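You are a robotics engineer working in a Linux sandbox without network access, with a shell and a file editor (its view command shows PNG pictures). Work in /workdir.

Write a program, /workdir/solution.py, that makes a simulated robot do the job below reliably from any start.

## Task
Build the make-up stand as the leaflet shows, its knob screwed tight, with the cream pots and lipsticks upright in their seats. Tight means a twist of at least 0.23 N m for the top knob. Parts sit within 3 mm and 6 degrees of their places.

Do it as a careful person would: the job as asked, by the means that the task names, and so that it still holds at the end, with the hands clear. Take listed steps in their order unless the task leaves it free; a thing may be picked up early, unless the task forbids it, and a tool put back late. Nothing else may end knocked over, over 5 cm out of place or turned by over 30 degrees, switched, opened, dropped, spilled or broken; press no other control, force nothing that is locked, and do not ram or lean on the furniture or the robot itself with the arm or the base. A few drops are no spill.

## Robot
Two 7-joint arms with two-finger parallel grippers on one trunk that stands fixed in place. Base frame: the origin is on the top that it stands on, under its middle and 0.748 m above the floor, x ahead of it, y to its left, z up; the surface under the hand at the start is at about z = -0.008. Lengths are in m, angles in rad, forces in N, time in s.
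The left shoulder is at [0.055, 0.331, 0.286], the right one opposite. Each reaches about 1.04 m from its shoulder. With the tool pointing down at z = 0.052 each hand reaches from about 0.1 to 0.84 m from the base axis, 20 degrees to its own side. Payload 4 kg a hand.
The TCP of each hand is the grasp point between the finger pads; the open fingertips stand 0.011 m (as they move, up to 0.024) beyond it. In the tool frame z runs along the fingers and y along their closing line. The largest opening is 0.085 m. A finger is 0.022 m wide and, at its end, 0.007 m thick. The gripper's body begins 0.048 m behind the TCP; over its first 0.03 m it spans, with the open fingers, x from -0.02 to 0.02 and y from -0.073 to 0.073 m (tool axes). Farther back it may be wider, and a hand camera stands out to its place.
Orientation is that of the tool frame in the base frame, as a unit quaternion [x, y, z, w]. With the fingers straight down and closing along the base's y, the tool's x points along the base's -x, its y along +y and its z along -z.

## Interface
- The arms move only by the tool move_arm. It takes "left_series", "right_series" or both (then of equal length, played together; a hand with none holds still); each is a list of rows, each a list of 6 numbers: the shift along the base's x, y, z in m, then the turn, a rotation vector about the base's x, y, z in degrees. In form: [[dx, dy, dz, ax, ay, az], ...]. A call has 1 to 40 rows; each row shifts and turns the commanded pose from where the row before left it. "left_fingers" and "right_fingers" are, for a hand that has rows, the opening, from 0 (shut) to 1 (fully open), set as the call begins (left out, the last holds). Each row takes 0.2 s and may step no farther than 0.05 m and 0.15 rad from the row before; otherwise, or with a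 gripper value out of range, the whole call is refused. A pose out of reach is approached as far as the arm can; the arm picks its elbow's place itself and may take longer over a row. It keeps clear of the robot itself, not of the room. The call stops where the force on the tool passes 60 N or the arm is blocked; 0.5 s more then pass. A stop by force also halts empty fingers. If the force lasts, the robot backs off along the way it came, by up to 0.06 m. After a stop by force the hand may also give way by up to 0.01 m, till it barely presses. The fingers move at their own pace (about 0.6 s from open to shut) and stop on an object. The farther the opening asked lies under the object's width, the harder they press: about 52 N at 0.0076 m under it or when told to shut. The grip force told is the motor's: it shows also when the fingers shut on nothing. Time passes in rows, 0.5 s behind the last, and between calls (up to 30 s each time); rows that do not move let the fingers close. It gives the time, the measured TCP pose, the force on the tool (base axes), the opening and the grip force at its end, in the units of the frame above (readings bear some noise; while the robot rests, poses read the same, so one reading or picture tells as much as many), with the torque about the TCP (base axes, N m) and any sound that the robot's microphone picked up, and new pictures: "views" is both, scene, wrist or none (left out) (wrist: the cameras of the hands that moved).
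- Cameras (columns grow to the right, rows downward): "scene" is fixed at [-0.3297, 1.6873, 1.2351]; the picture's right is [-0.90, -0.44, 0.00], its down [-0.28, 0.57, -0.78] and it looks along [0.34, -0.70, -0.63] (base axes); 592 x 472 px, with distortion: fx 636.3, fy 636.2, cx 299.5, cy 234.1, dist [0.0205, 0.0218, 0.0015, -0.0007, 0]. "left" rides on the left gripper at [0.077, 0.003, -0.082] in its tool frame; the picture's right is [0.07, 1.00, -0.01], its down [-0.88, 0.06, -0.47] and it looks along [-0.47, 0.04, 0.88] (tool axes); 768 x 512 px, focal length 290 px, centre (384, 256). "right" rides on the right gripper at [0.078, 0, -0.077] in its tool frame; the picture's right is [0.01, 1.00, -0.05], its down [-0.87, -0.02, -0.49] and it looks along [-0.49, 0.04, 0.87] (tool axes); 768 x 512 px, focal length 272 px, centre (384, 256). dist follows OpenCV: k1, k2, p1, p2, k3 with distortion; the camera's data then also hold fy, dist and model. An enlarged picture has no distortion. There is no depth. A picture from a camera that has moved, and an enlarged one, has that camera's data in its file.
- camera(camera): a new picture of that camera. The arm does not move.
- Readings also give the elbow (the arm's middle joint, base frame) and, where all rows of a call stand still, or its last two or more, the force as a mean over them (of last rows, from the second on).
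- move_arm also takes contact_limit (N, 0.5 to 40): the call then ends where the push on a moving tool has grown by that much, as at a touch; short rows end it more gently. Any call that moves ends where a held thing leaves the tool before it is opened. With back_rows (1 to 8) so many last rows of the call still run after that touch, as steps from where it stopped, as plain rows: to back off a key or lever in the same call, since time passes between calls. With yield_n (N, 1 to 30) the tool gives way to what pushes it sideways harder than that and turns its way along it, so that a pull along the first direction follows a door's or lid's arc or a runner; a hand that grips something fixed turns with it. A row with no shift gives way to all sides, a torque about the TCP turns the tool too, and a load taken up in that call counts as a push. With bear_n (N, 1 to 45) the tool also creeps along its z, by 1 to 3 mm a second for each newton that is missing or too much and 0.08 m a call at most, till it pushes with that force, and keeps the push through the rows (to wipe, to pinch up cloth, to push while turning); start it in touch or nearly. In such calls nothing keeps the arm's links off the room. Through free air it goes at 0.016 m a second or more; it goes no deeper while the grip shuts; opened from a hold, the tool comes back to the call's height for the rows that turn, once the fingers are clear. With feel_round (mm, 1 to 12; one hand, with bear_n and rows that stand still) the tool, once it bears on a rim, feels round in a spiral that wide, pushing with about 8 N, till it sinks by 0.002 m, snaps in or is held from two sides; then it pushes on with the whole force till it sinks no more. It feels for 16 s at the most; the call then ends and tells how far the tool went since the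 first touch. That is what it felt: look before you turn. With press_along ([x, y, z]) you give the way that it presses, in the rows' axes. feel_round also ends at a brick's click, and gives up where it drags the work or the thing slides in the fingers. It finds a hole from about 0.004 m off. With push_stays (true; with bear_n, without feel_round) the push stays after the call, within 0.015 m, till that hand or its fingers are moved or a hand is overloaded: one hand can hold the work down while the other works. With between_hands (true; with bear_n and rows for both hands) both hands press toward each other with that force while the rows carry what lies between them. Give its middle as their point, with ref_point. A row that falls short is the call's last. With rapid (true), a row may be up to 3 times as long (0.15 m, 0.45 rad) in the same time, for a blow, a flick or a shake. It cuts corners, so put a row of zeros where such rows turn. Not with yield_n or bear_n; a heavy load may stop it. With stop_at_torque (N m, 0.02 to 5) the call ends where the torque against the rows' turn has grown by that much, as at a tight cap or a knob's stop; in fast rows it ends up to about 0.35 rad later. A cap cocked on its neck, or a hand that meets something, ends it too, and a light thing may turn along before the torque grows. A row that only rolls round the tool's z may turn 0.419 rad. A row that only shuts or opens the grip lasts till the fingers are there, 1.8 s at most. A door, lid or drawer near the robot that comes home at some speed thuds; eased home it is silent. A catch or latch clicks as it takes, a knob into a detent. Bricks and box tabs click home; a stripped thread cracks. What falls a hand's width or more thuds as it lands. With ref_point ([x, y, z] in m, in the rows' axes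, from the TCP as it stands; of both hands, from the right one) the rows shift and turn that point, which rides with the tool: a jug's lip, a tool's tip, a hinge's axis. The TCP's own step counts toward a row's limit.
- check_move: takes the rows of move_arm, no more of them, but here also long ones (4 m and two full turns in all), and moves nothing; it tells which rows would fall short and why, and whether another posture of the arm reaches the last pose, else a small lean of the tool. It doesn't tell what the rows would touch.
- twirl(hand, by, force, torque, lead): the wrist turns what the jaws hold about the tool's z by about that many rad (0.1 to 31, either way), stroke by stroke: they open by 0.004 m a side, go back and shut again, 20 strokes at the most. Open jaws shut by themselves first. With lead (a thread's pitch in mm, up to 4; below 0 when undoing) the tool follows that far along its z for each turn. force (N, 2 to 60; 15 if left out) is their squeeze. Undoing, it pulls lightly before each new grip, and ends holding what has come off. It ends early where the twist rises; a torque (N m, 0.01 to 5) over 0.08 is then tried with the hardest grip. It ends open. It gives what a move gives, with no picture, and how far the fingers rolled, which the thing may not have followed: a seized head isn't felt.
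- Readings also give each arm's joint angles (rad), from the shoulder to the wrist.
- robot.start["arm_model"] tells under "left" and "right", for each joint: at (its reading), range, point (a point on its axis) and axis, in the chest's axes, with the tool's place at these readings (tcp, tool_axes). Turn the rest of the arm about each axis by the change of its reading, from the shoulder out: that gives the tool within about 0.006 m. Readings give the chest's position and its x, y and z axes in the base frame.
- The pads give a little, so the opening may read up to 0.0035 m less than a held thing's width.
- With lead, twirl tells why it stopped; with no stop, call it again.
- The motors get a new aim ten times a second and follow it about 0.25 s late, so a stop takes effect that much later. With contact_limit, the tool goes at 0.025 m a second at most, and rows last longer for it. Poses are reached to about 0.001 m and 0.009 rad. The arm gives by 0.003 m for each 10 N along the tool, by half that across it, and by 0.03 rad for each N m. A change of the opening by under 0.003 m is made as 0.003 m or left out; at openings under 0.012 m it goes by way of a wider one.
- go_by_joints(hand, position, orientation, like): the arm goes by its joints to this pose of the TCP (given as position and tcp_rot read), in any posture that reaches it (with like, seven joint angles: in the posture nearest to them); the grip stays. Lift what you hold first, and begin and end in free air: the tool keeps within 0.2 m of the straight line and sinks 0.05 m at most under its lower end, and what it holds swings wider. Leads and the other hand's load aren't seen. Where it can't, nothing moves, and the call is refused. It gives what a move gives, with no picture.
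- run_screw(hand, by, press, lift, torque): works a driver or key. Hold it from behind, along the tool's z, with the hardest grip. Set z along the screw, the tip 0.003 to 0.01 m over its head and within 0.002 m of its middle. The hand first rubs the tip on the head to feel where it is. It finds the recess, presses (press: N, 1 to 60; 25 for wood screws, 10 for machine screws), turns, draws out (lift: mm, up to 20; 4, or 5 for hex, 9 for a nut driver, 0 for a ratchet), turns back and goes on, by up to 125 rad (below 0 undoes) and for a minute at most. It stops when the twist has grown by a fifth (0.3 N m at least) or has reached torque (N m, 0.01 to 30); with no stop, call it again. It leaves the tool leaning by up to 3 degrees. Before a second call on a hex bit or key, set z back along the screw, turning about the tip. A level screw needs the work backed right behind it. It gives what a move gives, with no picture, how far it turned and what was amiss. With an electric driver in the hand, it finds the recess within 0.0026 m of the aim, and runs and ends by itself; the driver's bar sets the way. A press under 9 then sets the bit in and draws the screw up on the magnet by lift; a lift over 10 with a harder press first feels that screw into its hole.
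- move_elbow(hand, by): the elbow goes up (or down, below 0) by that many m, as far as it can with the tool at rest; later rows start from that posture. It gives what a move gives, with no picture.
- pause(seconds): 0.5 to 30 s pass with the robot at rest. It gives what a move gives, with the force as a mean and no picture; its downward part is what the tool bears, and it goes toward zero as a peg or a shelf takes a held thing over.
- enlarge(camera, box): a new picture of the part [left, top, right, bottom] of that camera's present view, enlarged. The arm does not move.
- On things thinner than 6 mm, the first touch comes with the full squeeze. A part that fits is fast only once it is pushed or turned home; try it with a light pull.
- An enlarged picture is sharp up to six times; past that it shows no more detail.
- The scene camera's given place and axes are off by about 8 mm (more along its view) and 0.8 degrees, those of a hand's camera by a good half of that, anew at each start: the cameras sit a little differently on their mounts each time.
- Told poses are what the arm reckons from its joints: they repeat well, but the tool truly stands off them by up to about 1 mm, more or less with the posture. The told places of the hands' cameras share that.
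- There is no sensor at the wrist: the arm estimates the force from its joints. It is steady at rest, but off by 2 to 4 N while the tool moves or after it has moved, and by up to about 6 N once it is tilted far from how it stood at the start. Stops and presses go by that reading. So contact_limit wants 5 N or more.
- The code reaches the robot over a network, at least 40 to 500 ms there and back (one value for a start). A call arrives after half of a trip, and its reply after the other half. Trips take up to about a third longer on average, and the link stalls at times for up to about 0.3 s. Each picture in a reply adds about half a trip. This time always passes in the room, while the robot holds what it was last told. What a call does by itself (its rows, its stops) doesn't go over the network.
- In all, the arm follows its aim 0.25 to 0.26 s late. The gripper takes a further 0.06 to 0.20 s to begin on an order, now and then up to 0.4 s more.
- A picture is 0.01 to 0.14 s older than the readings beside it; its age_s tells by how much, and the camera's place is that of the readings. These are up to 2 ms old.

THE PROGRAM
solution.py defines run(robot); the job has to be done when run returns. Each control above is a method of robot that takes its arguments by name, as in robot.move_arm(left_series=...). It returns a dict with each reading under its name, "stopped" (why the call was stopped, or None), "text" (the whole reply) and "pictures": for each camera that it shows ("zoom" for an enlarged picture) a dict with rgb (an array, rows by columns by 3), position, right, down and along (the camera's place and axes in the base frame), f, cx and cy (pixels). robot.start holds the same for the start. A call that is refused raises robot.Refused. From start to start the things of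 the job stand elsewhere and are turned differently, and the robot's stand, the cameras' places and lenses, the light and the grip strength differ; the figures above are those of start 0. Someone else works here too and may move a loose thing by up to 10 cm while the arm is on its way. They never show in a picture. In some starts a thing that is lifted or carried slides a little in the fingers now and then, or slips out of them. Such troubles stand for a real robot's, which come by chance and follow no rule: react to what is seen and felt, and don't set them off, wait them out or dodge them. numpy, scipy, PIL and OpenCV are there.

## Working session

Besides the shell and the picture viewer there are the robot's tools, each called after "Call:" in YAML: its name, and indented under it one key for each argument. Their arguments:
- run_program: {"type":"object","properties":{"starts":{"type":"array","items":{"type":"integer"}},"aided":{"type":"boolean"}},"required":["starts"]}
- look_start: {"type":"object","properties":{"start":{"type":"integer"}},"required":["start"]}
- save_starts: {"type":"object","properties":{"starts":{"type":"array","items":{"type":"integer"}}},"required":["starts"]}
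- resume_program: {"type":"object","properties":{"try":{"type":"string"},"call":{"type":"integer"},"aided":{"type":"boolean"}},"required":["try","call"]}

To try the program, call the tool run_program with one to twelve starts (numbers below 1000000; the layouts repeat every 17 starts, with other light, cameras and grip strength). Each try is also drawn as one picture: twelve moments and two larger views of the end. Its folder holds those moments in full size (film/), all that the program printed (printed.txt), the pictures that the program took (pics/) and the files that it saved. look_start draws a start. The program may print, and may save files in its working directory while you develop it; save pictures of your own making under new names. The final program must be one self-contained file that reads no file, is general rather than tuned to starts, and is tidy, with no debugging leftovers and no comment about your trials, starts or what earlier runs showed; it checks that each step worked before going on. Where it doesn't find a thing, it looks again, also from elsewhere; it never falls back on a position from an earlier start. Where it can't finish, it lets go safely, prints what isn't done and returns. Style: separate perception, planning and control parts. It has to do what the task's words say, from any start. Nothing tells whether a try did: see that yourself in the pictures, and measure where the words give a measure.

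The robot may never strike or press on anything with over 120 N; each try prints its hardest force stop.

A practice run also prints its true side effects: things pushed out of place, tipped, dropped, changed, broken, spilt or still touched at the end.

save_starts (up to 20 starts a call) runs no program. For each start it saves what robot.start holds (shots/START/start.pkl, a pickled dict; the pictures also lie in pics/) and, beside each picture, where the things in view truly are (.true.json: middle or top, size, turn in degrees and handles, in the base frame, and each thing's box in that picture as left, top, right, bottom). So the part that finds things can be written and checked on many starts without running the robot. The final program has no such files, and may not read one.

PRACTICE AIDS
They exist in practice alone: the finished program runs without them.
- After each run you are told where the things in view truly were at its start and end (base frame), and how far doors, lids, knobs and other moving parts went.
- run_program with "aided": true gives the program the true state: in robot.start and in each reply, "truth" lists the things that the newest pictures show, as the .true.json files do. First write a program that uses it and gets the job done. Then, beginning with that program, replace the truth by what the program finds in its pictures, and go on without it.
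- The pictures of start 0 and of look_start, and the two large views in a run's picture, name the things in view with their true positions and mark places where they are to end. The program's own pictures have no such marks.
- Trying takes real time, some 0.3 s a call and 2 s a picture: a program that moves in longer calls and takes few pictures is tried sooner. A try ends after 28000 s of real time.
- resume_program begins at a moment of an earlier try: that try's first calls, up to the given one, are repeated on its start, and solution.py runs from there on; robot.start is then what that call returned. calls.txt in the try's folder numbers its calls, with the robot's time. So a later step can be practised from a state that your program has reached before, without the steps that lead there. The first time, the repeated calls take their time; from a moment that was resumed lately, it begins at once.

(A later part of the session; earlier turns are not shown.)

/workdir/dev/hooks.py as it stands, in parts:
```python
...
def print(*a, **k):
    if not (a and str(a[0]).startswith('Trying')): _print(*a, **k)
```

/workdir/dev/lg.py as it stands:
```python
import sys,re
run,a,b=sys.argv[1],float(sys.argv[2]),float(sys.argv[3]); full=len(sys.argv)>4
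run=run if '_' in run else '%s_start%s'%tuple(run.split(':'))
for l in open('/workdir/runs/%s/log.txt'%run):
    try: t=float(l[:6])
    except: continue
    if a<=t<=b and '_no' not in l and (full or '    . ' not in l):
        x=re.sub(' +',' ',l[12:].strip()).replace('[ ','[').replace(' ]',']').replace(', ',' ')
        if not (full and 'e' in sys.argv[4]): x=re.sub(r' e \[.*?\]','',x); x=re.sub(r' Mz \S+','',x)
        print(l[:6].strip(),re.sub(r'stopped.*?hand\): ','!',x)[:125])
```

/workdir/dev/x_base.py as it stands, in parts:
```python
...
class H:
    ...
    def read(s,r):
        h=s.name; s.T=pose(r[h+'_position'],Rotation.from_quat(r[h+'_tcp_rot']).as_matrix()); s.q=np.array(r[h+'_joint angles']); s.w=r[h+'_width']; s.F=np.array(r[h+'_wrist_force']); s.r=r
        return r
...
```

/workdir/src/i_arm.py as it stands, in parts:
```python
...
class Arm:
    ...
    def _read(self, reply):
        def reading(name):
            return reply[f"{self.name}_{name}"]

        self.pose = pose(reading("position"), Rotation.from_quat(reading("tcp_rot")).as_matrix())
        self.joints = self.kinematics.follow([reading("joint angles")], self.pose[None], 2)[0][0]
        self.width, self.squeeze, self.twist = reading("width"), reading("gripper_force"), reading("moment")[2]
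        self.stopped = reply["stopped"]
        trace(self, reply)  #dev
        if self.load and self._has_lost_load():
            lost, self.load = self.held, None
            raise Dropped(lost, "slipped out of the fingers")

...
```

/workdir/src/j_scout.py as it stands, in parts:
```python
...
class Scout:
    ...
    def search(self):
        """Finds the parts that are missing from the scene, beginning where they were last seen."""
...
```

Call:
run_program:
  starts: [68,85,93,67,70,90,64]
  aided: true

```text
start 68: the program ran to its end; ended at 1431 s after 852 calls; force stops 0; side effects: none; picture: runs/043_start68/film.png
truly, at the start (base frame, m): stand foot middle [0.258, 0.445, 0.075], turned 0.0 degrees; large tier middle [0.442, 0.755, 0.007], turned -90.0 degrees; small tier middle [0.427, 0.135, 0.007], turned -77.0 degrees; square sleeve middle [0.501, 0.382, 0.029], turned -155.0 degrees; long divider middle [0.217, 0.785, 0.018], turned 39.0 degrees; long divider middle [0.24, 0.757, 0.018], turned 39.0 degrees; long divider middle [0.262, 0.729, 0.018], turned 39.0 degrees; long divider middle [0.285, 0.701, 0.018], turned 39.0 degrees; short divider middle [0.214, 0.273, 0.014], turned 28.0 degrees; short divider middle [0.231, 0.241, 0.014], turned 28.0 degrees; short divider middle [0.247, 0.209, 0.014], turned 28.0 degrees; short divider middle [0.264, 0.177, 0.014], turned 28.0 degrees; cream pot middle [0.193, 0.078, 0.011], turned -130.0 degrees; lipstick middle [0.129, 0.453, 0.028], turned 154.0 degrees; cream pot middle [0.101, 0.532, 0.011], turned 108.0 degrees; lipstick middle [0.129, 0.273, 0.028], turned -145.0 degrees
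truly, at the end (base frame, m): large tier middle [0.26, 0.446, 0.025], turned -91.0 degrees; small tier middle [0.259, 0.447, 0.13], turned -91.0 degrees; square sleeve middle [0.259, 0.447, 0.078], turned 0.0 degrees; long divider middle [0.26, 0.501, 0.035], turned -91.0 degrees; long divider middle [0.259, 0.39, 0.035], turned -91.0 degrees; long divider middle [0.316, 0.446, 0.035], turned -1.0 degrees; long divider middle [0.203, 0.447, 0.035], turned 179.0 degrees; short divider middle [0.259, 0.405, 0.136], turned 89.0 degrees; short divider middle [0.217, 0.448, 0.136], turned -1.0 degrees; short divider middle [0.26, 0.489, 0.136], turned 89.0 degrees; short divider middle [0.302, 0.446, 0.136], turned -1.0 degrees; cream pot middle [0.218, 0.405, 0.033], turned 79.0 degrees; lipstick middle [0.227, 0.481, 0.155], turned 145.0 degrees; cream pot middle [0.219, 0.488, 0.033], turned -180.0 degrees; lipstick middle [0.292, 0.412, 0.155], turned -170.0 degrees; cream pot middle [0.302, 0.487, 0.033], turned 35.0 degrees
t 1416 cpu 147 rss 418

start 85: the program ran to its end; ended at 1705 s after 871 calls; force stops 0; side effects: none; picture: runs/043_start85/film.png
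truly, at the start (base frame, m): stand foot middle [0.258, 0.445, 0.075], turned 0.0 degrees; large tier middle [0.441, 0.755, 0.007], turned -90.0 degrees; small tier middle [0.427, 0.136, 0.007], turned -77.0 degrees; square sleeve middle [0.501, 0.382, 0.029], turned -155.0 degrees; long divider middle [0.217, 0.785, 0.018], turned 39.0 degrees; long divider middle [0.239, 0.757, 0.018], turned 39.0 degrees; long divider middle [0.262, 0.729, 0.018], turned 39.0 degrees; long divider middle [0.285, 0.701, 0.018], turned 39.0 degrees; short divider middle [0.214, 0.273, 0.014], turned 28.0 degrees; short divider middle [0.231, 0.241, 0.014], turned 28.0 degrees; short divider middle [0.247, 0.209, 0.014], turned 28.0 degrees; short divider middle [0.264, 0.177, 0.014], turned 28.0 degrees; cream pot middle [0.193, 0.078, 0.011], turned -130.0 degrees; lipstick middle [0.129, 0.453, 0.028], turned 154.0 degrees; cream pot middle [0.101, 0.532, 0.011], turned 108.0 degrees; lipstick middle [0.129, 0.273, 0.028], turned -145.0 degrees
truly, at the end (base frame, m): large tier middle [0.258, 0.448, 0.025], turned 87.0 degrees; small tier middle [0.259, 0.449, 0.13], turned -92.0 degrees; square sleeve middle [0.259, 0.448, 0.078], turned -2.0 degrees; long divider middle [0.261, 0.504, 0.035], turned 87.0 degrees; long divider middle [0.202, 0.451, 0.035], turned 177.0 degrees; long divider middle [0.314, 0.445, 0.035], turned -3.0 degrees; long divider middle [0.255, 0.392, 0.035], turned -93.0 degrees; short divider middle [0.216, 0.45, 0.136], turned -2.0 degrees; short divider middle [0.26, 0.491, 0.136], turned 88.0 degrees; short divider middle [0.257, 0.406, 0.136], turned 88.0 degrees; short divider middle [0.302, 0.447, 0.136], turned -2.0 degrees; cream pot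 middle [0.297, 0.405, 0.033], turned 178.0 degrees; lipstick middle [0.226, 0.484, 0.155], turned 166.0 degrees; cream pot middle [0.219, 0.492, 0.033], turned -163.0 degrees; lipstick middle [0.291, 0.415, 0.155], turned -179.0 degrees; cream pot middle [0.302, 0.487, 0.033], turned 113.0 degrees
t 1685 cpu 179 rss 429

start 93: the program ran to its end; ended at 1154 s after 791 calls; force stops 0; side effects: none; picture: runs/043_start93/film.png
truly, at the start (base frame, m): stand foot middle [0.412, 0.388, 0.073], turned 119.0 degrees; large tier middle [0.527, 0.75, 0.008], turned -86.0 degrees; small tier middle [0.454, 0.146, 0.008], turned -120.0 degrees; square sleeve middle [0.358, 0.521, 0.029], turned 101.0 degrees; long divider middle [0.279, 0.837, 0.018], turned 33.0 degrees; long divider middle [0.297, 0.808, 0.018], turned 33.0 degrees; long divider middle [0.316, 0.78, 0.018], turned 33.0 degrees; long divider middle [0.334, 0.751, 0.018], turned 33.0 degrees; short divider middle [0.175, 0.226, 0.014], turned 27.0 degrees; short divider middle [0.19, 0.196, 0.014], turned 27.0 degrees; short divider middle [0.206, 0.165, 0.014], turned 27.0 degrees; short divider middle [0.221, 0.135, 0.014], turned 27.0 degrees; cream pot middle [0.183, 0.527, 0.012], turned -38.0 degrees; lipstick middle [0.154, 0.409, 0.028], turned 19.0 degrees; cream pot middle [0.261, 0.322, 0.012], turned -106.0 degrees; lipstick middle [0.21, 0.477, 0.028], turned -4.0 degrees
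truly, at the end (base frame, m): large tier middle [0.415, 0.388, 0.025], turned 26.0 degrees; small tier middle [0.415, 0.388, 0.124], turned -65.0 degrees; square sleeve middle [0.414, 0.388, 0.075], turned 115.0 degrees; long divider middle [0.367, 0.364, 0.034], turned 26.0 degrees; long divider middle [0.462, 0.412, 0.034], turned 26.0 degrees; long divider middle [0.391, 0.436, 0.034], turned 116.0 degrees; long divider middle [0.439, 0.341, 0.034], turned -64.0 degrees; short divider middle [0.432, 0.351, 0.13], turned -65.0 degrees; short divider middle [0.397, 0.425, 0.13], turned 115.0 degrees; short divider middle [0.379, 0.371, 0.13], turned 25.0 degrees; short divider middle [0.452, 0.405, 0.13], turned 25.0 degrees; cream pot middle [0.362, 0.406, 0.032], turned 39.0 degrees; lipstick middle [0.43, 0.43, 0.148], turned 61.0 degrees; cream pot middle [0.467, 0.37, 0.032], turned -111.0 degrees; lipstick middle [0.373, 0.403, 0.148], turned -23.0 degrees; cream pot middle [0.396, 0.336, 0.032], turned 142.0 degrees
t 1141 cpu 120 rss 396

start 67: the program ran to its end; ended at 1222 s after 867 calls; force stops 0; side effects: none; picture: runs/043_start67/film.png
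truly, at the start (base frame, m): stand foot middle [0.333, 0.455, 0.075], turned 88.0 degrees; large tier middle [0.508, 0.11, 0.008], turned -89.0 degrees; small tier middle [0.56, 0.718, 0.008], turned -81.0 degrees; square sleeve middle [0.462, 0.368, 0.03], turned -148.0 degrees; long divider middle [0.304, 0.238, 0.016], turned -8.0 degrees; long divider middle [0.362, 0.755, 0.019], turned -35.0 degrees; long divider middle [0.342, 0.726, 0.019], turned -35.0 degrees; long divider middle [0.325, 0.695, 0.019], turned -34.0 degrees; short divider middle [0.31, 0.272, 0.01], turned -8.0 degrees; short divider middle [0.382, 0.784, 0.015], turned -35.0 degrees; short divider middle [0.3, 0.203, 0.01], turned -8.0 degrees; short divider middle [0.296, 0.169, 0.012], turned -9.0 degrees; cream pot middle [0.479, 0.533, 0.012], turned 26.0 degrees; lipstick middle [0.447, 0.476, 0.028], turned 54.0 degrees; cream pot middle [0.185, 0.557, 0.012], turned -136.0 degrees; lipstick middle [0.088, 0.186, 0.028], turned 11.0 degrees
truly, at the end (base frame, m): large tier middle [0.335, 0.458, 0.025], turned 81.0 degrees; small tier middle [0.335, 0.457, 0.128], turned -95.0 degrees; square sleeve middle [0.335, 0.457, 0.077], turned -95.0 degrees; long divider middle [0.327, 0.404, 0.035], turned -99.0 degrees; long divider middle [0.281, 0.466, 0.035], turned 171.0 degrees; long divider middle [0.39, 0.449, 0.035], turned -9.0 degrees; long divider middle [0.344, 0.511, 0.035], turned -99.0 degrees; short divider middle [0.377, 0.453, 0.134], turned -5.0 degrees; short divider middle [0.332, 0.416, 0.134], turned -95.0 degrees; short divider middle [0.295, 0.461, 0.134], turned -5.0 degrees; short divider middle [0.339, 0.499, 0.134], turned -95.0 degrees; cream pot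 middle [0.382, 0.491, 0.033], turned 44.0 degrees; lipstick middle [0.371, 0.487, 0.153], turned 49.0 degrees; cream pot middle [0.369, 0.411, 0.033], turned 102.0 degrees; lipstick middle [0.365, 0.422, 0.153], turned -8.0 degrees; cream pot middle [0.289, 0.424, 0.033], turned 121.0 degrees
t 1208 cpu 117 rss 375

start 70: the program ran to its end; ended at 1464 s after 773 calls; force stops 0; side effects: none; picture: runs/043_start70/film.png
truly, at the start (base frame, m): stand foot middle [0.227, 0.114, 0.086], turned 70.0 degrees; large tier middle [0.445, 0.51, 0.015], turned -99.0 degrees; small tier middle [0.464, -0.076, 0.015], turned -77.0 degrees; square sleeve middle [0.314, 0.281, 0.039], turned -38.0 degrees; long divider middle [0.213, 0.577, 0.027], turned -3.0 degrees; long divider middle [0.211, 0.539, 0.027], turned -3.0 degrees; long divider middle [0.209, 0.502, 0.027], turned -3.0 degrees; long divider middle [0.207, 0.465, 0.027], turned -3.0 degrees; short divider middle [0.294, -0.039, 0.023], turned -29.0 degrees; short divider middle [0.276, -0.072, 0.023], turned -29.0 degrees; short divider middle [0.258, -0.105, 0.023], turned -29.0 degrees; short divider middle [0.24, -0.138, 0.023], turned -29.0 degrees; cream pot middle [0.303, 0.351, 0.019], turned -108.0 degrees; lipstick middle [0.502, 0.129, 0.037], turned -131.0 degrees; cream pot middle [0.16, 0.398, 0.019], turned 91.0 degrees; lipstick middle [0.398, 0.178, 0.037], turned 149.0 degrees
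truly, at the end (base frame, m): large tier middle [0.225, 0.115, 0.034], turned -111.0 degrees; small tier middle [0.226, 0.115, 0.143], turned -24.0 degrees; square sleeve middle [0.225, 0.115, 0.089], turned -24.0 degrees; long divider middle [0.205, 0.062, 0.044], turned -111.0 degrees; long divider middle [0.28, 0.094, 0.044], turned -21.0 degrees; long divider middle [0.171, 0.136, 0.044], turned 159.0 degrees; long divider middle [0.246, 0.169, 0.044], turned 69.0 degrees; short divider middle [0.185, 0.133, 0.149], turned -24.0 degrees; short divider middle [0.208, 0.075, 0.149], turned -114.0 degrees; short divider middle [0.244, 0.156, 0.149], turned 66.0 degrees; short divider middle [0.266, 0.098, 0.149], turned -24.0 degrees; cream pot middle [0.281, 0.14, 0.042], turned -131.0 degrees; lipstick middle [0.243, 0.069, 0.169], turned -139.0 degrees; cream pot middle [0.25, 0.059, 0.042], turned 15.0 degrees; lipstick middle [0.209, 0.161, 0.169], turned 164.0 degrees; cream pot middle [0.201, 0.171, 0.042], turned 159.0 degrees
t 1448 cpu 91 rss 384

start 90: the program ran to its end; ended at 224 s after 102 calls; force stops 0; side effects: none; picture: runs/043_start90/film.png
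truly, at the start (base frame, m): stand foot middle [0.373, 0.157, 0.076], turned -152.0 degrees; large tier middle [0.477, 0.443, 0.007], turned -76.0 degrees; small tier middle [0.456, -0.109, 0.007], turned 178.0 degrees; square sleeve middle [0.162, -0.147, 0.03], turned 87.0 degrees; long divider middle [0.289, 0.497, 0.018], turned -12.0 degrees; long divider middle [0.313, -0.121, 0.018], turned 1.0 degrees; long divider middle [0.273, 0.426, 0.018], turned -15.0 degrees; long divider middle [0.312, -0.193, 0.018], turned 1.0 degrees; short divider middle [0.313, -0.085, 0.014], turned -1.0 degrees; short divider middle [0.312, -0.157, 0.014], turned 179.0 degrees; short divider middle [0.276, 0.462, 0.014], turned 165.0 degrees; short divider middle [0.259, 0.392, 0.014], turned -15.0 degrees; cream pot middle [0.225, -0.004, 0.011], turned -87.0 degrees; lipstick middle [0.21, -0.05, 0.028], turned 83.0 degrees; cream pot middle [0.194, 0.199, 0.011], turned -106.0 degrees; lipstick middle [0.115, -0.104, 0.028], turned 99.0 degrees
truly, at the end (base frame, m): stand foot middle [0.333, 0.097, 0.076], turned -154.0 degrees; large tier middle [0.477, 0.443, 0.007], turned -76.0 degrees; small tier middle [0.456, -0.109, 0.007], turned 178.0 degrees; square sleeve middle [0.162, -0.147, 0.03], turned 87.0 degrees; long divider middle [0.289, 0.497, 0.018], turned -12.0 degrees; long divider middle [0.313, -0.121, 0.018], turned 1.0 degrees; long divider middle [0.273, 0.426, 0.018], turned -15.0 degrees; long divider middle [0.312, -0.193, 0.018], turned 1.0 degrees; short divider middle [0.313, -0.085, 0.014], turned -1.0 degrees; short divider middle [0.312, -0.157, 0.014], turned 179.0 degrees; short divider middle [0.276, 0.462, 0.014], turned 165.0 degrees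; short divider middle [0.259, 0.392, 0.014], turned -15.0 degrees; cream pot middle [0.225, -0.004, 0.011], turned -87.0 degrees; lipstick middle [0.21, -0.05, 0.028], turned 83.0 degrees; cream pot middle [0.194, 0.199, 0.011], turned -106.0 degrees; lipstick middle [0.115, -0.104, 0.028], turned 99.0 degrees
Not done: 1 x foot, 1 x large tier, 4 x long divider, 4 x pot, 1 x sleeve, 1 x small tier, 4 x short divider, 1 x knob, 4 x lipstick, tightening the knob
t 224 cpu 47 rss 362

start 64: the program ran to its end; ended at 1125 s after 780 calls; force stops 0; side effects: none; picture: runs/043_start64/film.png
truly, at the start (base frame, m): stand foot middle [0.358, -0.029, 0.082], turned 15.0 degrees; large tier middle [0.456, 0.356, 0.009], turned -83.0 degrees; small tier middle [0.387, -0.25, 0.009], turned -74.0 degrees; square sleeve middle [0.501, -0.096, 0.033], turned 119.0 degrees; long divider middle [0.211, 0.426, 0.02], turned -5.0 degrees; long divider middle [0.207, 0.388, 0.02], turned -5.0 degrees; long divider middle [0.204, 0.349, 0.02], turned -5.0 degrees; long divider middle [0.201, 0.311, 0.02], turned -5.0 degrees; short divider middle [0.211, -0.116, 0.016], turned 6.0 degrees; short divider middle [0.215, -0.154, 0.016], turned 6.0 degrees; short divider middle [0.216, -0.194, 0.016], turned 6.0 degrees; short divider middle [0.223, -0.231, 0.016], turned 6.0 degrees; cream pot middle [0.321, 0.175, 0.013], turned 58.0 degrees; lipstick middle [0.201, 0.023, 0.031], turned -28.0 degrees; cream pot middle [0.218, 0.231, 0.013], turned 106.0 degrees; lipstick middle [0.212, 0.065, 0.031], turned -76.0 degrees
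truly, at the end (base frame, m): large tier middle [0.36, -0.028, 0.028], turned -170.0 degrees; small tier middle [0.36, -0.029, 0.141], turned -76.0 degrees; square sleeve middle [0.36, -0.029, 0.084], turned -166.0 degrees; long divider middle [0.301, -0.039, 0.039], turned -170.0 degrees; long divider middle [0.371, -0.086, 0.039], turned -80.0 degrees; long divider middle [0.349, 0.03, 0.039], turned 100.0 degrees; long divider middle [0.419, -0.018, 0.039], turned 10.0 degrees; short divider middle [0.316, -0.04, 0.147], turned 14.0 degrees; short divider middle [0.405, -0.017, 0.147], turned 14.0 degrees; short divider middle [0.349, 0.016, 0.147], turned 104.0 degrees; short divider middle [0.372, -0.073, 0.147], turned 104.0 degrees; cream pot middle [0.396, 0.023, 0.037], turned 67.0 degrees; lipstick middle [0.317, -0.003, 0.168], turned -1.0 degrees; cream pot middle [0.324, -0.08, 0.037], turned 21.0 degrees; lipstick middle [0.386, 0.014, 0.168], turned -76.0 degrees; cream pot middle [0.309, 0.007, 0.037], turned 175.0 degrees
t 1112 cpu 86 rss 352
```

```bash
cd /workdir && python dev/lg.py 043:90 100 230 | cut -c1-150 | awk '!s[substr($0,7)]++' | tail -42; cat runs/043_start90/printed.txt | head; for s in 68 85 93 67 70 64; do echo "== $s"; grep -a "TROUBLE\|HAND OVER\|SHOVE\|SET DOWN\|END\|TURN\|SITE" runs/043_start$s/log.txt | awk '{$2="";print}' | awk '!s[$1 $2]++' | cut -c1-70 | sed 's/TROUBLE the /!/; s/slipped out of the fingers/slip/; s/\] cost.*//; s/\.0 [0-9.]*$//' | tr '\n' ';'; echo; done
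```

```text
106.1 FIT 012 cal small tier q 0.94 w 0.89 n 1253 [-0.3 0.3 -0.1 -0.1 0. -0.]
112.2 FIT 013 cal small tier q 0.91 w 0.87 n 1327 [0. -0.6 0.3 -0.1 -0.2 0.]
117.3 FIT 014 cal small tier q 0.92 w 0.91 n 1320 [0.1 -0.4 0.1 -0.1 -0.1 -0.]
117.3 calibrated right 7 {'left': np.float64(0.3416017243980205) 'right': np.float64(0.45086951171778916)} 1.0067553247774652 -0.00
117.3 search 4 {'long divider': 2 'pot': 2 'sleeve': 1 'small tier': 1 'short divider': 2 'lipstick': 2} 6 36
126.6 search 6 {'pot': 1 'sleeve': 1 'small tier': 1 'lipstick': 1} 2 20
143.2 search 8 {'sleeve': 1 'small tier': 1 'lipstick': 1} 1 14
153.0 search 10 {} 1 0
157.4 search 12 {} 0 0
157.4 found lipstick [0.224 0.12 0.028] yaw 121 tilt 0.3 [np.float64(0.99)]
157.4 found sleeve [0.162 -0.148 0.031] yaw 176 tilt 0.1 [np.float64(0.98)]
157.4 found small tier [0.456 -0.109 0.006] yaw 178 tilt 0.1 [np.float64(0.97)]
157.4 found long divider [0.289 0.496 0.018] yaw 167 tilt 0.4 [np.float64(0.95)]
157.4 found foot [0.372 0.157 0.076] yaw 113 tilt 0.1 [np.float64(0.95)]
157.4 found long divider [0.312 -0.193 0.02] yaw -179 tilt 0.4 [np.float64(0.95)]
157.4 found short divider [0.259 0.391 0.014] yaw 165 tilt 0.4 [np.float64(0.95)]
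157.4 found lipstick [0.116 -0.104 0.029] yaw -140 tilt 0.3 [np.float64(0.95)]
157.4 found long divider [0.313 -0.121 0.02] yaw -179 tilt 0.5 [np.float64(0.93)]
157.4 found lipstick [0.262 0.233 0.028] yaw 123 tilt 0.6 [np.float64(0.92)]
157.4 found long divider [0.273 0.425 0.018] yaw 165 tilt 0.4 [np.float64(0.92)]
157.4 found short divider [0.312 -0.159 0.013] yaw 179 tilt 2.1 [np.float64(0.91)]
157.4 found large tier [0.477 0.442 0.007] yaw -166 tilt 0.2 [np.float64(0.9)]
157.4 found short divider [0.313 -0.085 0.015] yaw 180 tilt 1.1 [np.float64(0.9)]
157.4 found knob [0.308 -0.02 0.009] yaw 66 tilt 0.2 [np.float64(0.89)]
157.4 found pot [0.373 0.28 0.012] yaw 76 tilt 1.2 [np.float64(0.89)]
157.4 found pot [0.287 0.283 0.012] yaw 101 tilt 0.5 [np.float64(0.89)]
157.4 found lipstick [0.209 -0.051 0.028] yaw 105 tilt 0.6 [np.float64(0.88)]
157.4 found short divider [0.276 0.462 0.014] yaw 165 tilt 0.1 [np.float64(0.84)]
157.4 found pot [0.225 -0.005 0.013] yaw 120 tilt 0.6 [np.float64(0.79)]
157.4 found pot [0.194 0.198 0.011] yaw 70 tilt 0.4 [np.float64(0.74)]
167.8 site fails at long divider 0.7 3
167.8 site [0.4 0.08 -0.009] 0.0 inf
167.8 site [0.4 0.08 -0.009] 0.7853981633974484 inf
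167.8 site [0.36 0.12 -0.009] 0.0 inf
167.8 site [0.36 0.12 -0.009] 0.7853981633974484 1.0
167.8 SITE [0.36 0.12 -0.009] 0.7853981633974484
167.8 PICK right foot [0.372 0.157 0.075] cost 0.7 lean 0
193.0 FIT 015 find foot q 0.95 w 0.87 n 453 [0.9 0.5 -0.2 -0. -0. 4.2]
194.9 FIT 016 find foot q 0.95 w 0.89 n 449 [-0.1 -0.1 -0.1 -0. -0. 0.8]
201.8 TROUBLE the right arm did not get where it was sent: !the arm was blocked; the commanded pose is now the measured one
201.8 SET DOWN right foot [0.61 -0.21 -0.009]
223.9 END False
Not done: 1 x foot, 1 x large tier, 4 x long divider, 4 x pot, 1 x sleeve, 1 x small tier, 4 x short divider, 1 x knob, 4 x lipstick, tightening the knob
t 224 cpu 47 rss 362
== 68
245.7  SITE [ 0.258 0.446 -0.008] -2.982336287284831;285.1  SET DOWN left pot [ 0.34 0.6 -0.008];336.9  TROUBLE a lipstick is no longer where it was;369.7  SET DOWN left large tier [ 0.46 0.75 -0.008];561.4  TURN left -90;1415.6  END True;
== 85
269.3  SITE [ 0.257 0.446 -0.009] -2.9698929492220585;317.2  SET DOWN left pot [ 0.43 0.36 -0.009];493.6  TURN left -180;772.2  TURN left 90;1685.3  END True;
== 93
211.4  SITE [ 0.411 0.388 -0.007] -1.0724929313222884;384.6  TURN left 90;552.1  TURN left 90;1141.0  END True;
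== 67
179.2  SITE [ 0.333 0.456 -0.007] 3.0536740607163337;210.8  SET DOWN left lipstick [ 0.43 0.6 -0.007];378.6  TURN left -90;529.9  TURN left -90;759.6  !short divider slip;794.1  HAND OVER left [0.37 0.153 0.16 ;813.9  TROUBLE there is no way to the place of the short divider;813.9  SET DOWN right short divider [ 0.34 0.09 -0.007];1208.2  END True;
== 70
246.8  SITE [ 0.227 0.114 -0.001] -1.9943542166967647;512.9  TURN left 90;1448.5  END True;
== 64
155.0  SITE [ 0.358 -0.029 -0.008] -2.9947086189495153;347.0  TURN right -90;1111.7  END True;
```

```bash
cd /workdir && python dev/lg.py 043:90 192 230 fe | cut -c1-170 | awk '!s[substr($0,7,14)]++' | tail -32; tail -14 runs/043_start90/calls.txt | cut -c1-260
```

```text
193.0 . r [371.7 157. 211.2] e [-0.1 0.2 -0.5] F [0.2 -2.1 0.5] w 22.1 g 0.1 Mz -0.15
193.0 FIT 015 find foot q 0.95 w 0.87 n 453 [0.9 0.5 -0.2 -0. -0. 4.2]
194.9 . r [373.2 157.1 194.7] e [0.3 0.1 0.4] F [-0.7 -0.6 0.7] w 22.1 g 0.0 Mz -0.08
194.9 FIT 016 find foot q 0.95 w 0.89 n 449 [-0.1 -0.1 -0.1 -0. -0. 0.8]
196.2 . r [372.2 157.3 186.5] e [-0.1 0.2 0.2] F [1.5 -0.1 -0.5] w 22.1 g 0.1 Mz 0.04
198.7 . r [373. 156.7 141.1] e [0.3 -0.3 -0.4] F [1.8 -1.0 0.9] w 22.1 g 0.0 Mz -0.01
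200.0 . r [372.6 156.5 142.] e [-0.1 -0.5 0.5] F [2.4 -1.4 -0.7] w 14.0 g 72.6 Mz -0.09
201.8 . r [370.5 153.9 142.1] e [-2.2 -3.1 -39.4] F [2.2 -0.9 -12.4] w 14.0 g 72.7 Mz -0.04 !the arm was blocked; the commanded pos
201.8 TROUBLE the right arm did not get where it was sent: !the arm was blocked; the commanded pose is now the measured one
201.8 SET DOWN right foot [0.61 -0.21 -0.009]
204.1 . r [362.6 143.9 148.8] e [-7.9 -10. -233.3] F [1.8 -0.1 -13.9] w 14.0 g 73.3 Mz 0.00 !the arm was blocked; the commanded pos
206.2 . r [354.2 132.9 153.7] e [-8.4 -11. -195.1] F [1.6 0.3 -14.8] w 14.3 g 74.3 Mz -0.09 !the arm was blocked; the commanded pos
208.4 . r [347.3 121.7 157.1] e [-6.9 -11.2 -156.6] F [1.0 -0.3 -9.2] w 14.3 g 75.4 Mz 0.07 !the arm was blocked; the commanded pos
210.7 . r [340.4 114. 158.2] e [-6.9 -7.7 -78.9] F [2.7 -2.5 -10.7] w 14.3 g 74.4 Mz -0.42 !the arm was blocked; the commanded pose
212.7 . r [336.2 107.9 158.4] e [-4.2 -6.1 -79.8] F [1.0 -0.9 -22.8] w 14.3 g 74.8 Mz -0.07 !the arm was blocked; the commanded pos
213.6 . r [335.4 106.2 158.3] e [-0.8 -1.7 0.2] F [1.1 -2.2 -22.1] w 14.3 g 74.9 Mz -0.14
216.0 . r [337.4 108.4 163.] e [1.2 0.5 4.9] F [2.9 0.5 1.5] w 22.1 g 1.2 Mz -0.18 right hand out of reach approached as far as the
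217.1 . r [333.6 104.3 211.4] e [-2.6 -3.6 -0.4] F [1.6 -1.1 -2.8] w 22.1 g 0.0 Mz -0.01
220.5 . r [482.6 -337.3 374.3] e [0.1 -0.6 -0.1] F [0.9 -1.1 -0.7] w 22.1 g 0.1 Mz 0.02
223.9 . r [199.4 -572.7 456.2] e [-0.6 -0.1 0.3] F [1.7 -0.8 0.0] w 22.1 g 0.1 Mz -0.02
223.9 END False
89 196.2 s move_arm
90 198.7 s move_arm
91 200.0 s move_arm
92 201.8 s move_arm
93 204.1 s move_arm
94 206.2 s move_arm
95 208.4 s move_arm
96 210.7 s move_arm
97 212.7 s move_arm
98 213.6 s move_arm
99 216.0 s move_arm
100 217.1 s move_arm
101 220.5 s go_by_joints
102 223.9 s go_by_joints
```

View /workdir/runs/043_start90/film.png

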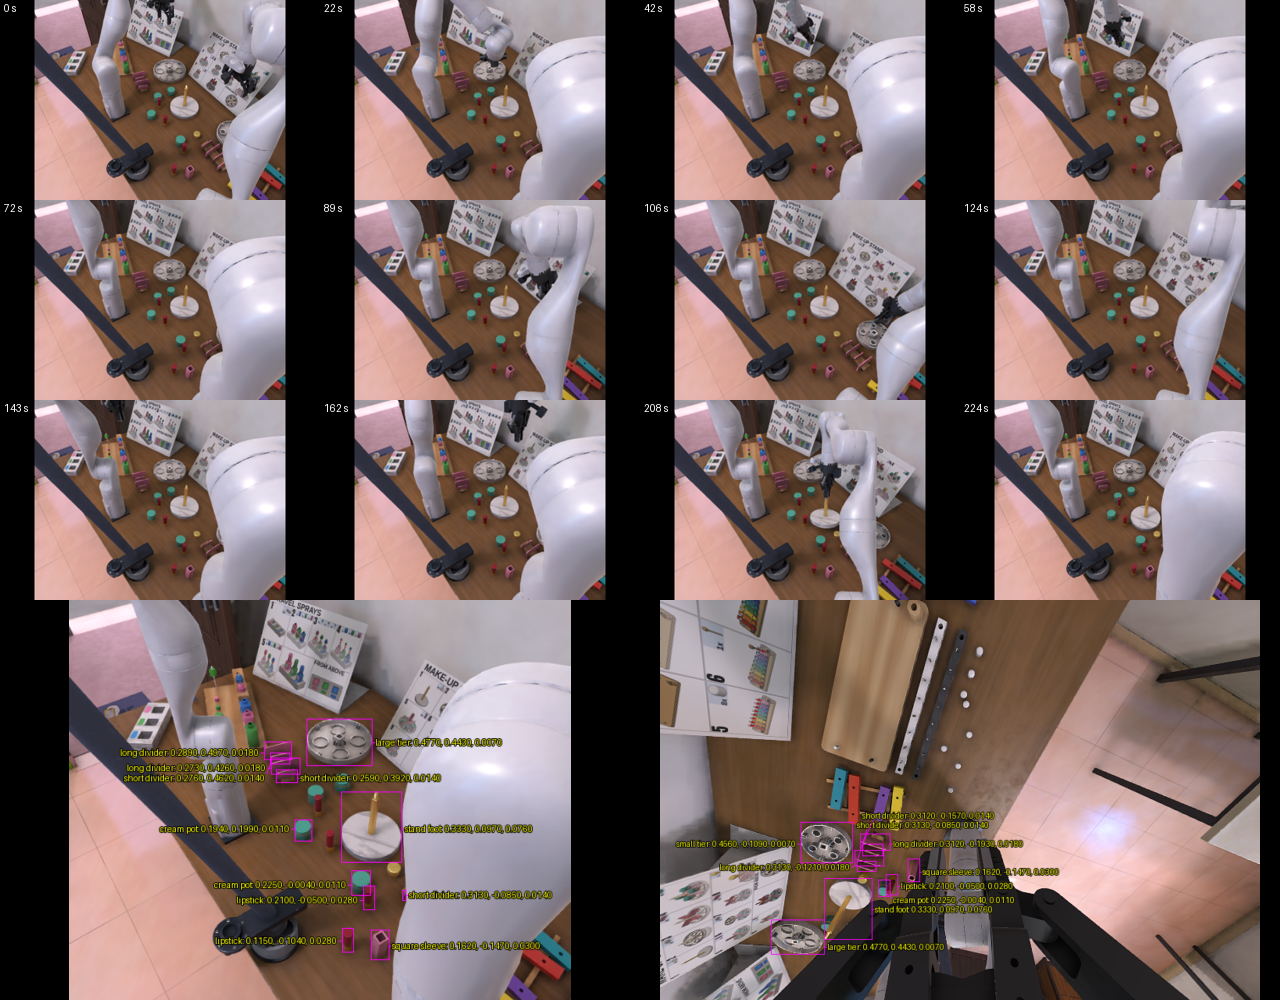

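```bash
cd /workdir && python - <<'E'
import glob,re,numpy as np
for f in sorted(glob.glob('runs/0[2-4]*/log.txt')):
    L=open(f,errors='ignore').read().split('\n')
    for i,l in enumerate(L):
        m=re.search(r'SET DOWN (\w+) foot',l)
        if m:
            out=[]
            for x in L[i-1:i+6]:
                k=re.search(r'\. ([lr]) \[(.*?)\] e \[(.*?)\] F \[(.*?)\]',x)
                if k and k[1]==m[1][0]:
                    p=np.array(k[2].split(),float); out.append('r%.0f F%s ez%s'%(np.hypot(p[0]-55,p[1]-(331 if k[1]=='l' else -331)),k[4].split(',')[2],k[3].split()[2]))
            print(f[5:-8],m[1][0],' | '.join(out[:4])); break
E
```

```text
023_start2 l 
024_start203 l r304 F -18.2 ez0. | r324 F -17.6 ez-0.9 | r323 F -16.7 ez-0.4 | r324 F -17.0 ez0.2
024_start204 l r235 F -13.3 ez0.2 | r310 F -12.3 ez-0.2 | r308 F -10.4 ez-0.2 | r307 F -12.9 ez0.2
024_start205 l r457 F -22.6 ez-0.7 | r458 F -20.4 ez-0.3 | r457 F -20.3 ez-0.1 | r457 F -20.7 ez-0.3
024_start206 l r278 F -13.3 ez0.5 | r310 F -11.8 ez0.2 | r309 F -10.1 ez-0.1 | r310 F -10.7 ez0.
024_start207 l r305 F -28.9 ez0.1 | r339 F -28.2 ez-1. | r339 F -27.0 ez-0.6 | r339 F -27.6 ez-0.2
024_start211 l r442 F -9.7 ez0.2 | r463 F -10.0 ez-0.7 | r463 F -9.7 ez-0.4 | r463 F -8.8 ez0.1
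026_start212 l r363 F -6.2 ez-0. | r347 F -4.9 ez-0.4 | r349 F -4.1 ez0.1 | r348 F -5.1 ez-0.
026_start217 l r471 F -6.6 ez0.1 | r424 F -5.5 ez0.1 | r424 F -4.7 ez-0.5 | r425 F -4.6 ez0.2
026_start221 l r236 F -9.1 ez0.7 | r309 F -9.0 ez-0.2 | r308 F -8.8 ez-0.4 | r309 F -8.7 ez-0.5
027_start2 l r332 F -17.0 ez-0.3 | r332 F -13.7 ez-0.2 | r308 F -15.3 ez-0.3 | r308 F -14.8 ez-0.1
027_start3 r r489 F -6.0 ez-0.2 | r490 F -7.2 ez0.2 | r470 F -5.7 ez0.1 | r470 F -4.8 ez-0.2
030_start19 l r278 F -15.7 ez-0.1 | r277 F -16.0 ez1.1 | r310 F -15.3 ez0.2 | r310 F -14.1 ez-0.6
030_start20 r r488 F -14.4 ez-0.7 | r489 F -12.6 ez0.5 | r441 F -13.1 ez0.3 | r442 F -12.2 ez-0.4
031_start22 r r582 F -8.8 ez-0.2 | r582 F -8.8 ez0.6 | r545 F -8.1 ez0.5 | r545 F -7.4 ez0.
031_start24 l r443 F -14.2 ez-0.3 | r443 F -14.0 ez0.3 | r463 F -12.3 ez-0.3 | r463 F -12.4 ez0.
032_start24 l r441 F -13.9 ez-0.2 | r441 F -13.1 ez0.2 | r461 F -13.4 ez0.2 | r462 F -12.5 ez-0.8
032_start25 l r362 F -8.3 ez0.2 | r362 F -8.0 ez0.2 | r345 F -8.2 ez0.2 | r345 F -6.7 ez-0.3
032_start30 l r470 F -23.7 ez-2.9 | r471 F -22.8 ez-0.5 | r424 F -22.8 ez0.6 | r424 F -21.4 ez0.7
032_start32 l r427 F -10.2 ez-0.2 | r427 F -10.7 ez0.6 | r462 F -8.4 ez-0.1 | r462 F -9.0 ez0.3
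032_start35 r r396 F -11.6 ez-0.5 | r395 F -10.5 ez0. | r412 F -9.7 ez0.3 | r412 F -11.3 ez-0.7
033_start36 l r278 F -9.7 ez0.4 | r278 F -11.4 ez0.2 | r310 F -10.6 ez0.2 | r310 F -10.0 ez-0.6
033_start37 r r489 F -16.9 ez0.3 | r489 F -18.0 ez0.2 | r442 F -17.8 ez0.4 | r441 F -17.9 ez0.9
033_start41 l r440 F -13.5 ez-0.7 | r442 F -12.9 ez0.5 | r463 F -13.5 ez0.4 | r462 F -13.4 ez-0.1
034_start42 l r364 F -13.3 ez0.2 | r364 F -11.9 ez0.7 | r348 F -11.0 ez-0.6 | r348 F -11.2 ez-0.4
034_start46 l r389 F -17.7 ez-0.4 | r389 F -18.2 ez-0.1 | r389 F -17.1 ez-1. | r389 F -18.1 ez-0.5
034_start47 l r472 F -17.6 ez0.1 | r471 F -18.7 ez0.6 | r424 F -18.2 ez0.5 | r423 F -17.4 ez0.9
036_start229 l r362 F -14.3 ez0.7 | r362 F -1.0 ez1.3 | r303 F -3.3 ez0.3 | r303 F -3.3 ez0.2
040_start53 r r477 F -12.9 ez0. | r478 F -13.0 ez0.5 | r506 F -12.1 ez-0.2 | r505 F -12.3 ez0.1
040_start54 r r488 F -11.4 ez-0.6 | r488 F -10.3 ez-0.1 | r442 F -10.4 ez-0.5 | r441 F -11.6 ez-0.3
040_start56 r r583 F -6.9 ez-0.1 | r582 F -5.7 ez0.1 | r483 F -4.7 ez0.7 | r484 F -4.0 ez-0.7
041_start52 r r398 F -25.7 ez-0.2 | r398 F -23.7 ez0.4 | r412 F -23.2 ez0.2 | r412 F -24.2 ez0.2
041_start58 l r441 F -13.3 ez0.1 | r442 F -14.8 ez-0.1 | r462 F -14.0 ez-0.2 | r462 F -13.1 ez0.3
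041_start59 l r362 F -15.0 ez-0.6 | r362 F -15.1 ez0.6 | r345 F -14.1 ez-0.4 | r345 F -13.7 ez0.2
042_start76 l r363 F -4.9 ez0.4 | r363 F -6.8 ez1.2 | r347 F -4.5 ez0.1 | r347 F -4.2 ez-0.8
043_start90 r r566 F -13.9 ez-233.3 | r552 F -14.8 ez-195.1
```

```bash
cd /workdir && cat src/dd_close.py; for s in 68 85 93 67 70 64; do grep -a -A16 "TURN" runs/043_start$s/log.txt | grep -a " g [1-9][0-9]" | cut -c18-140; done
```

```text
# =====================================================================================
# Perception: parts from close by
# =====================================================================================

def presence(thing, view, others):
    """The share of a thing's unhidden spots that show its colour, or 1 if too few are in sight to tell."""
    patch = thing.shape.patch
    points = apply(thing.pose, np.vstack([patch.mean(0) + share * (patch[::len(patch) // 30 + 1] - patch.mean(0)) for share in (0.4, 0.8)]))
    seen = in_sight(points, view, others)
    mask = cv2.dilate(view.masks[thing.shape.colour], np.ones((5, 5), np.uint8))
    return sample(mask, view.project(points[seen])).mean() if seen.mean() > 0.3 else 1.0


def bears_out(fit, thing, view, others, least):
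    """Whether a fit shows that the thing is there: by most of its edges, or by a least share of them and its colour."""
    return fit.quality > 0.8 or (fit.quality > least and presence(thing.at(fit.pose), view, others) > 0.3)


def is_gone(thing, view, others):
    """Whether a view shows that a thing is not where it was."""
    small = thing.shape.radius < 0.06
    if small and presence(thing, view, others) > 0.15:
        return False
    fits = (Fit(slide([thing], view, others, reach), [view], loose_doubt(thing, 0.003), others, 3 * MM, spacing=2 * fine_spacing(thing))
            for reach in (MM, 6 * MM))
    return all(fit.quality < 0.6 if small else fit.count > 120 and fit.quality < 0.4 for fit in fits)


def refound(thing, views, others, first):
    """A loose thing as close views show it, or None if it is not there. Later views only shift it on its level."""
    turns = [0] if not thing.shape.symmetry else range(-42, 43, 3) if first and thing.kind in ("foot", "sleeve") else (-3, 0, 3)
    doubt = loose_doubt(thing, 0.003) if first else [0.002, 0.002, 0.0002, 0.002, 0.002, 0.05]
    starts = [slide(turned(thing, turns), views[-1], others, 6 * MM)]
    if first and "divider" in thing.kind:
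        starts = itertools.chain(starts, other_stances(starts[0], views, others))
    fit = best_of(Fit(start, views, doubt, others, spacing=fine_spacing(thing)) for start in starts)
    shot("find", views[-1], thing, fit, others)  #dev
    return thing.at(fit.pose) if bears_out(fit, thing, views[-1], others, 0.5 if thing.shape.symmetry else 0.35) else None


def other_stances(divider, views, others):
    """Ways in which a divider may sit that look much alike from afar: leaning, raised, shifted or turned over."""
    axes = divider.pose[:3, :3]
    square = rot(np.cross(axes @ axes[2].round(), UP)) @ axes if norm(axes[2] - axes[2].round()) < 20 * DEG else axes
    for lean, flip in itertools.product((0, -9, 9, -4.5, 4.5), (UPRIGHT, ON_HEAD)):
        stance = divider.at(pose(divider.middle, square @ rot_x(lean * DEG) @ flip) @ pose(-UP * divider.shape.height / 2))
        for view, plane in [(views[-1], np.eye(3, 2)), (views[0], stance.pose[:3, :3:2])] * 2:
            stance = slide([stance], view, others, 7 * MM, plane)
        yield stance


def fine_spacing(thing):
    return 1.5 * MM if thing.shape.radius > 0.06 else 0.8 * MM


def grip_axes(tool):
    """Axes of which the second is the fingers' closing line and the third points upward."""
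    level = unit(np.cross(tool[:3, 1], UP))
    return np.c_[level, tool[:3, 1], np.cross(level, tool[:3, 1])]


def steady_in_grip(thing, view, others, tool):
    """The fit of a thing that sits between the fingers about as it is thought to."""
    fit = Fit(thing, [view], [0.0007, 0.0007, 0.0002, 0.01, 0.008, 0.01], others, 2 * MM, grip_axes(tool), spacing=fine_spacing(thing))
    shot("held", view, thing, fit, others)  #dev
    return fit


def slid_in_grip(thing, view, others, tool):
    """The fit of a thing that may have slid and swung between the fingers. A tier may also droop, and turn as its rim slides."""
    axes, turns, doubt, reach = grip_axes(tool), [0], [0.003, 0.0003, 0.003, 0.004, 0.1, 0.004], 2 * MM
    if "tier" in thing.kind:
        turns, doubt, reach = [0, -4, 4, -8, 8], [0.003, 0.001, 0.003, 0.05, 0.1, 0.05], 4 * MM
    swings = tool @ np.array([pose(axes=rot_y(angle * DEG)) for angle in range(-20, 21, 4)]) @ inverse(tool)
    fit = best_of(Fit(slide([thing.at(frame) for frame in swings @ start.pose], view, others, 0.012, axes[:, ::2]),
                      [view], doubt, others, reach, axes, spacing=fine_spacing(thing)) for start in turned(thing, turns))
    shot("slid", view, thing, fit, others)  #dev
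    return fit


def as_shown(thing, views, others):
    """A thing that a hand has brought somewhere as close views show it, or None if it is not there."""
    for start in (thing, slide([thing.at(raised(thing.pose, up * MM)) for up in range(0, 25, 4)], views[0], others, 6 * MM)):
        fit = Fit(start, views, [0.001] * 3 + [0.03] * 3, others, 2.5 * MM, spacing=fine_spacing(thing))
        shot("left", views[0], thing, fit, others)  #dev
        if bears_out(fit, thing, views[0], others, 0.6 if thing.shape.symmetry else 0.45):
            return thing.at(fit.pose)
    return None


 l [260.  446.1 143.2] e [ 0.  -0.   0.4] F [-0.8, -1.6, 1.3] w 14.0 g 24.5 Mz 0.08 
 l [259.6 445.8 142.3] e [-0.4 -0.3 -0.5] F [-0.1, -1.0, -0.2] w 14.0 g 23.9 Mz 0.21 
 l [257.9 446.7 143.1] e [-0.6  0.1  0.2] F [-1.0, -1.1, -0.3] w 14.0 g 33.9 Mz 0.05 
 l [257.9 446.8 141.8] e [-0.6  0.2 -1.1] F [-3.3, -2.1, 0.3] w 14.0 g 34.4 Mz 0.03 
 l [257.9 448.7 141.9] e [0.3 0.3 0. ] F [-1.4, -1.8, 1.3] w 14.0 g 37.8 Mz 0.15 
 l [257.2 447.8 140.7] e [-0.4 -0.6 -1.2] F [-1.8, -0.7, -1.0] w 14.0 g 37.5 Mz -0.11 
 l [412.3 386.6 137.6] e [0.1 0.6 0.5] F [2.0, 1.0, 1.8] w 13.3 g 42.4 Mz 0.08 
 l [412.2 385.5 136.2] e [ 0.  -0.5 -0.9] F [1.0, 1.0, 1.9] w 13.3 g 42.8 Mz -0.02 
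 l [411.2 385.4 137.1] e [ 0.  -0.1  0. ] F [0.6, 0.2, 1.7] w 13.3 g 44.4 Mz 0.19 
 l [410.9 385.2 136.4] e [-0.3 -0.3 -0.7] F [-1.4, -0.3, 1.4] w 13.3 g 44.4 Mz 0.03 
 l [333.5 456.1 141.5] e [ 0.5 -0.3  0.1] F [1.0, 0.3, 2.2] w 13.7 g 25.6 Mz 0.06 
 l [332.5 456.7 140.4] e [-0.5  0.3 -1. ] F [1.0, -0.1, 0.3] w 13.7 g 26.3 Mz 0.16 
 l [334.1 458.2 140.7] e [ 0.4  0.6 -0. ] F [-2.7, 1.4, 1.4] w 13.7 g 28.6 Mz 0.19 
 l [333.5 457.4 140. ] e [-0.2 -0.2 -0.7] F [1.0, 1.2, 0.7] w 13.7 g 28.7 Mz 0.24 
 l [227.1 114.5 155.8] e [0.3 0.3 0.2] F [-0.2, -0.1, 0.8] w 14.4 g 51.9 Mz 0.11 
 l [227.  114.2 154. ] e [ 0.2 -0.  -1.6] F [1.0, -0.8, -5.1] w 14.4 g 51.7 Mz -0.09 
 r [357.9 -29.5 152.5] e [-0.3 -0.3 -0.4] F [0.5, 0.1, 2.1] w 14.7 g 31.0 Mz 0.06 
 r [357.6 -29.9 151.1] e [-0.6 -0.7 -1.8] F [-0.4, -0.1, -4.7] w 15.2 g 31.1 Mz 0.10 
```

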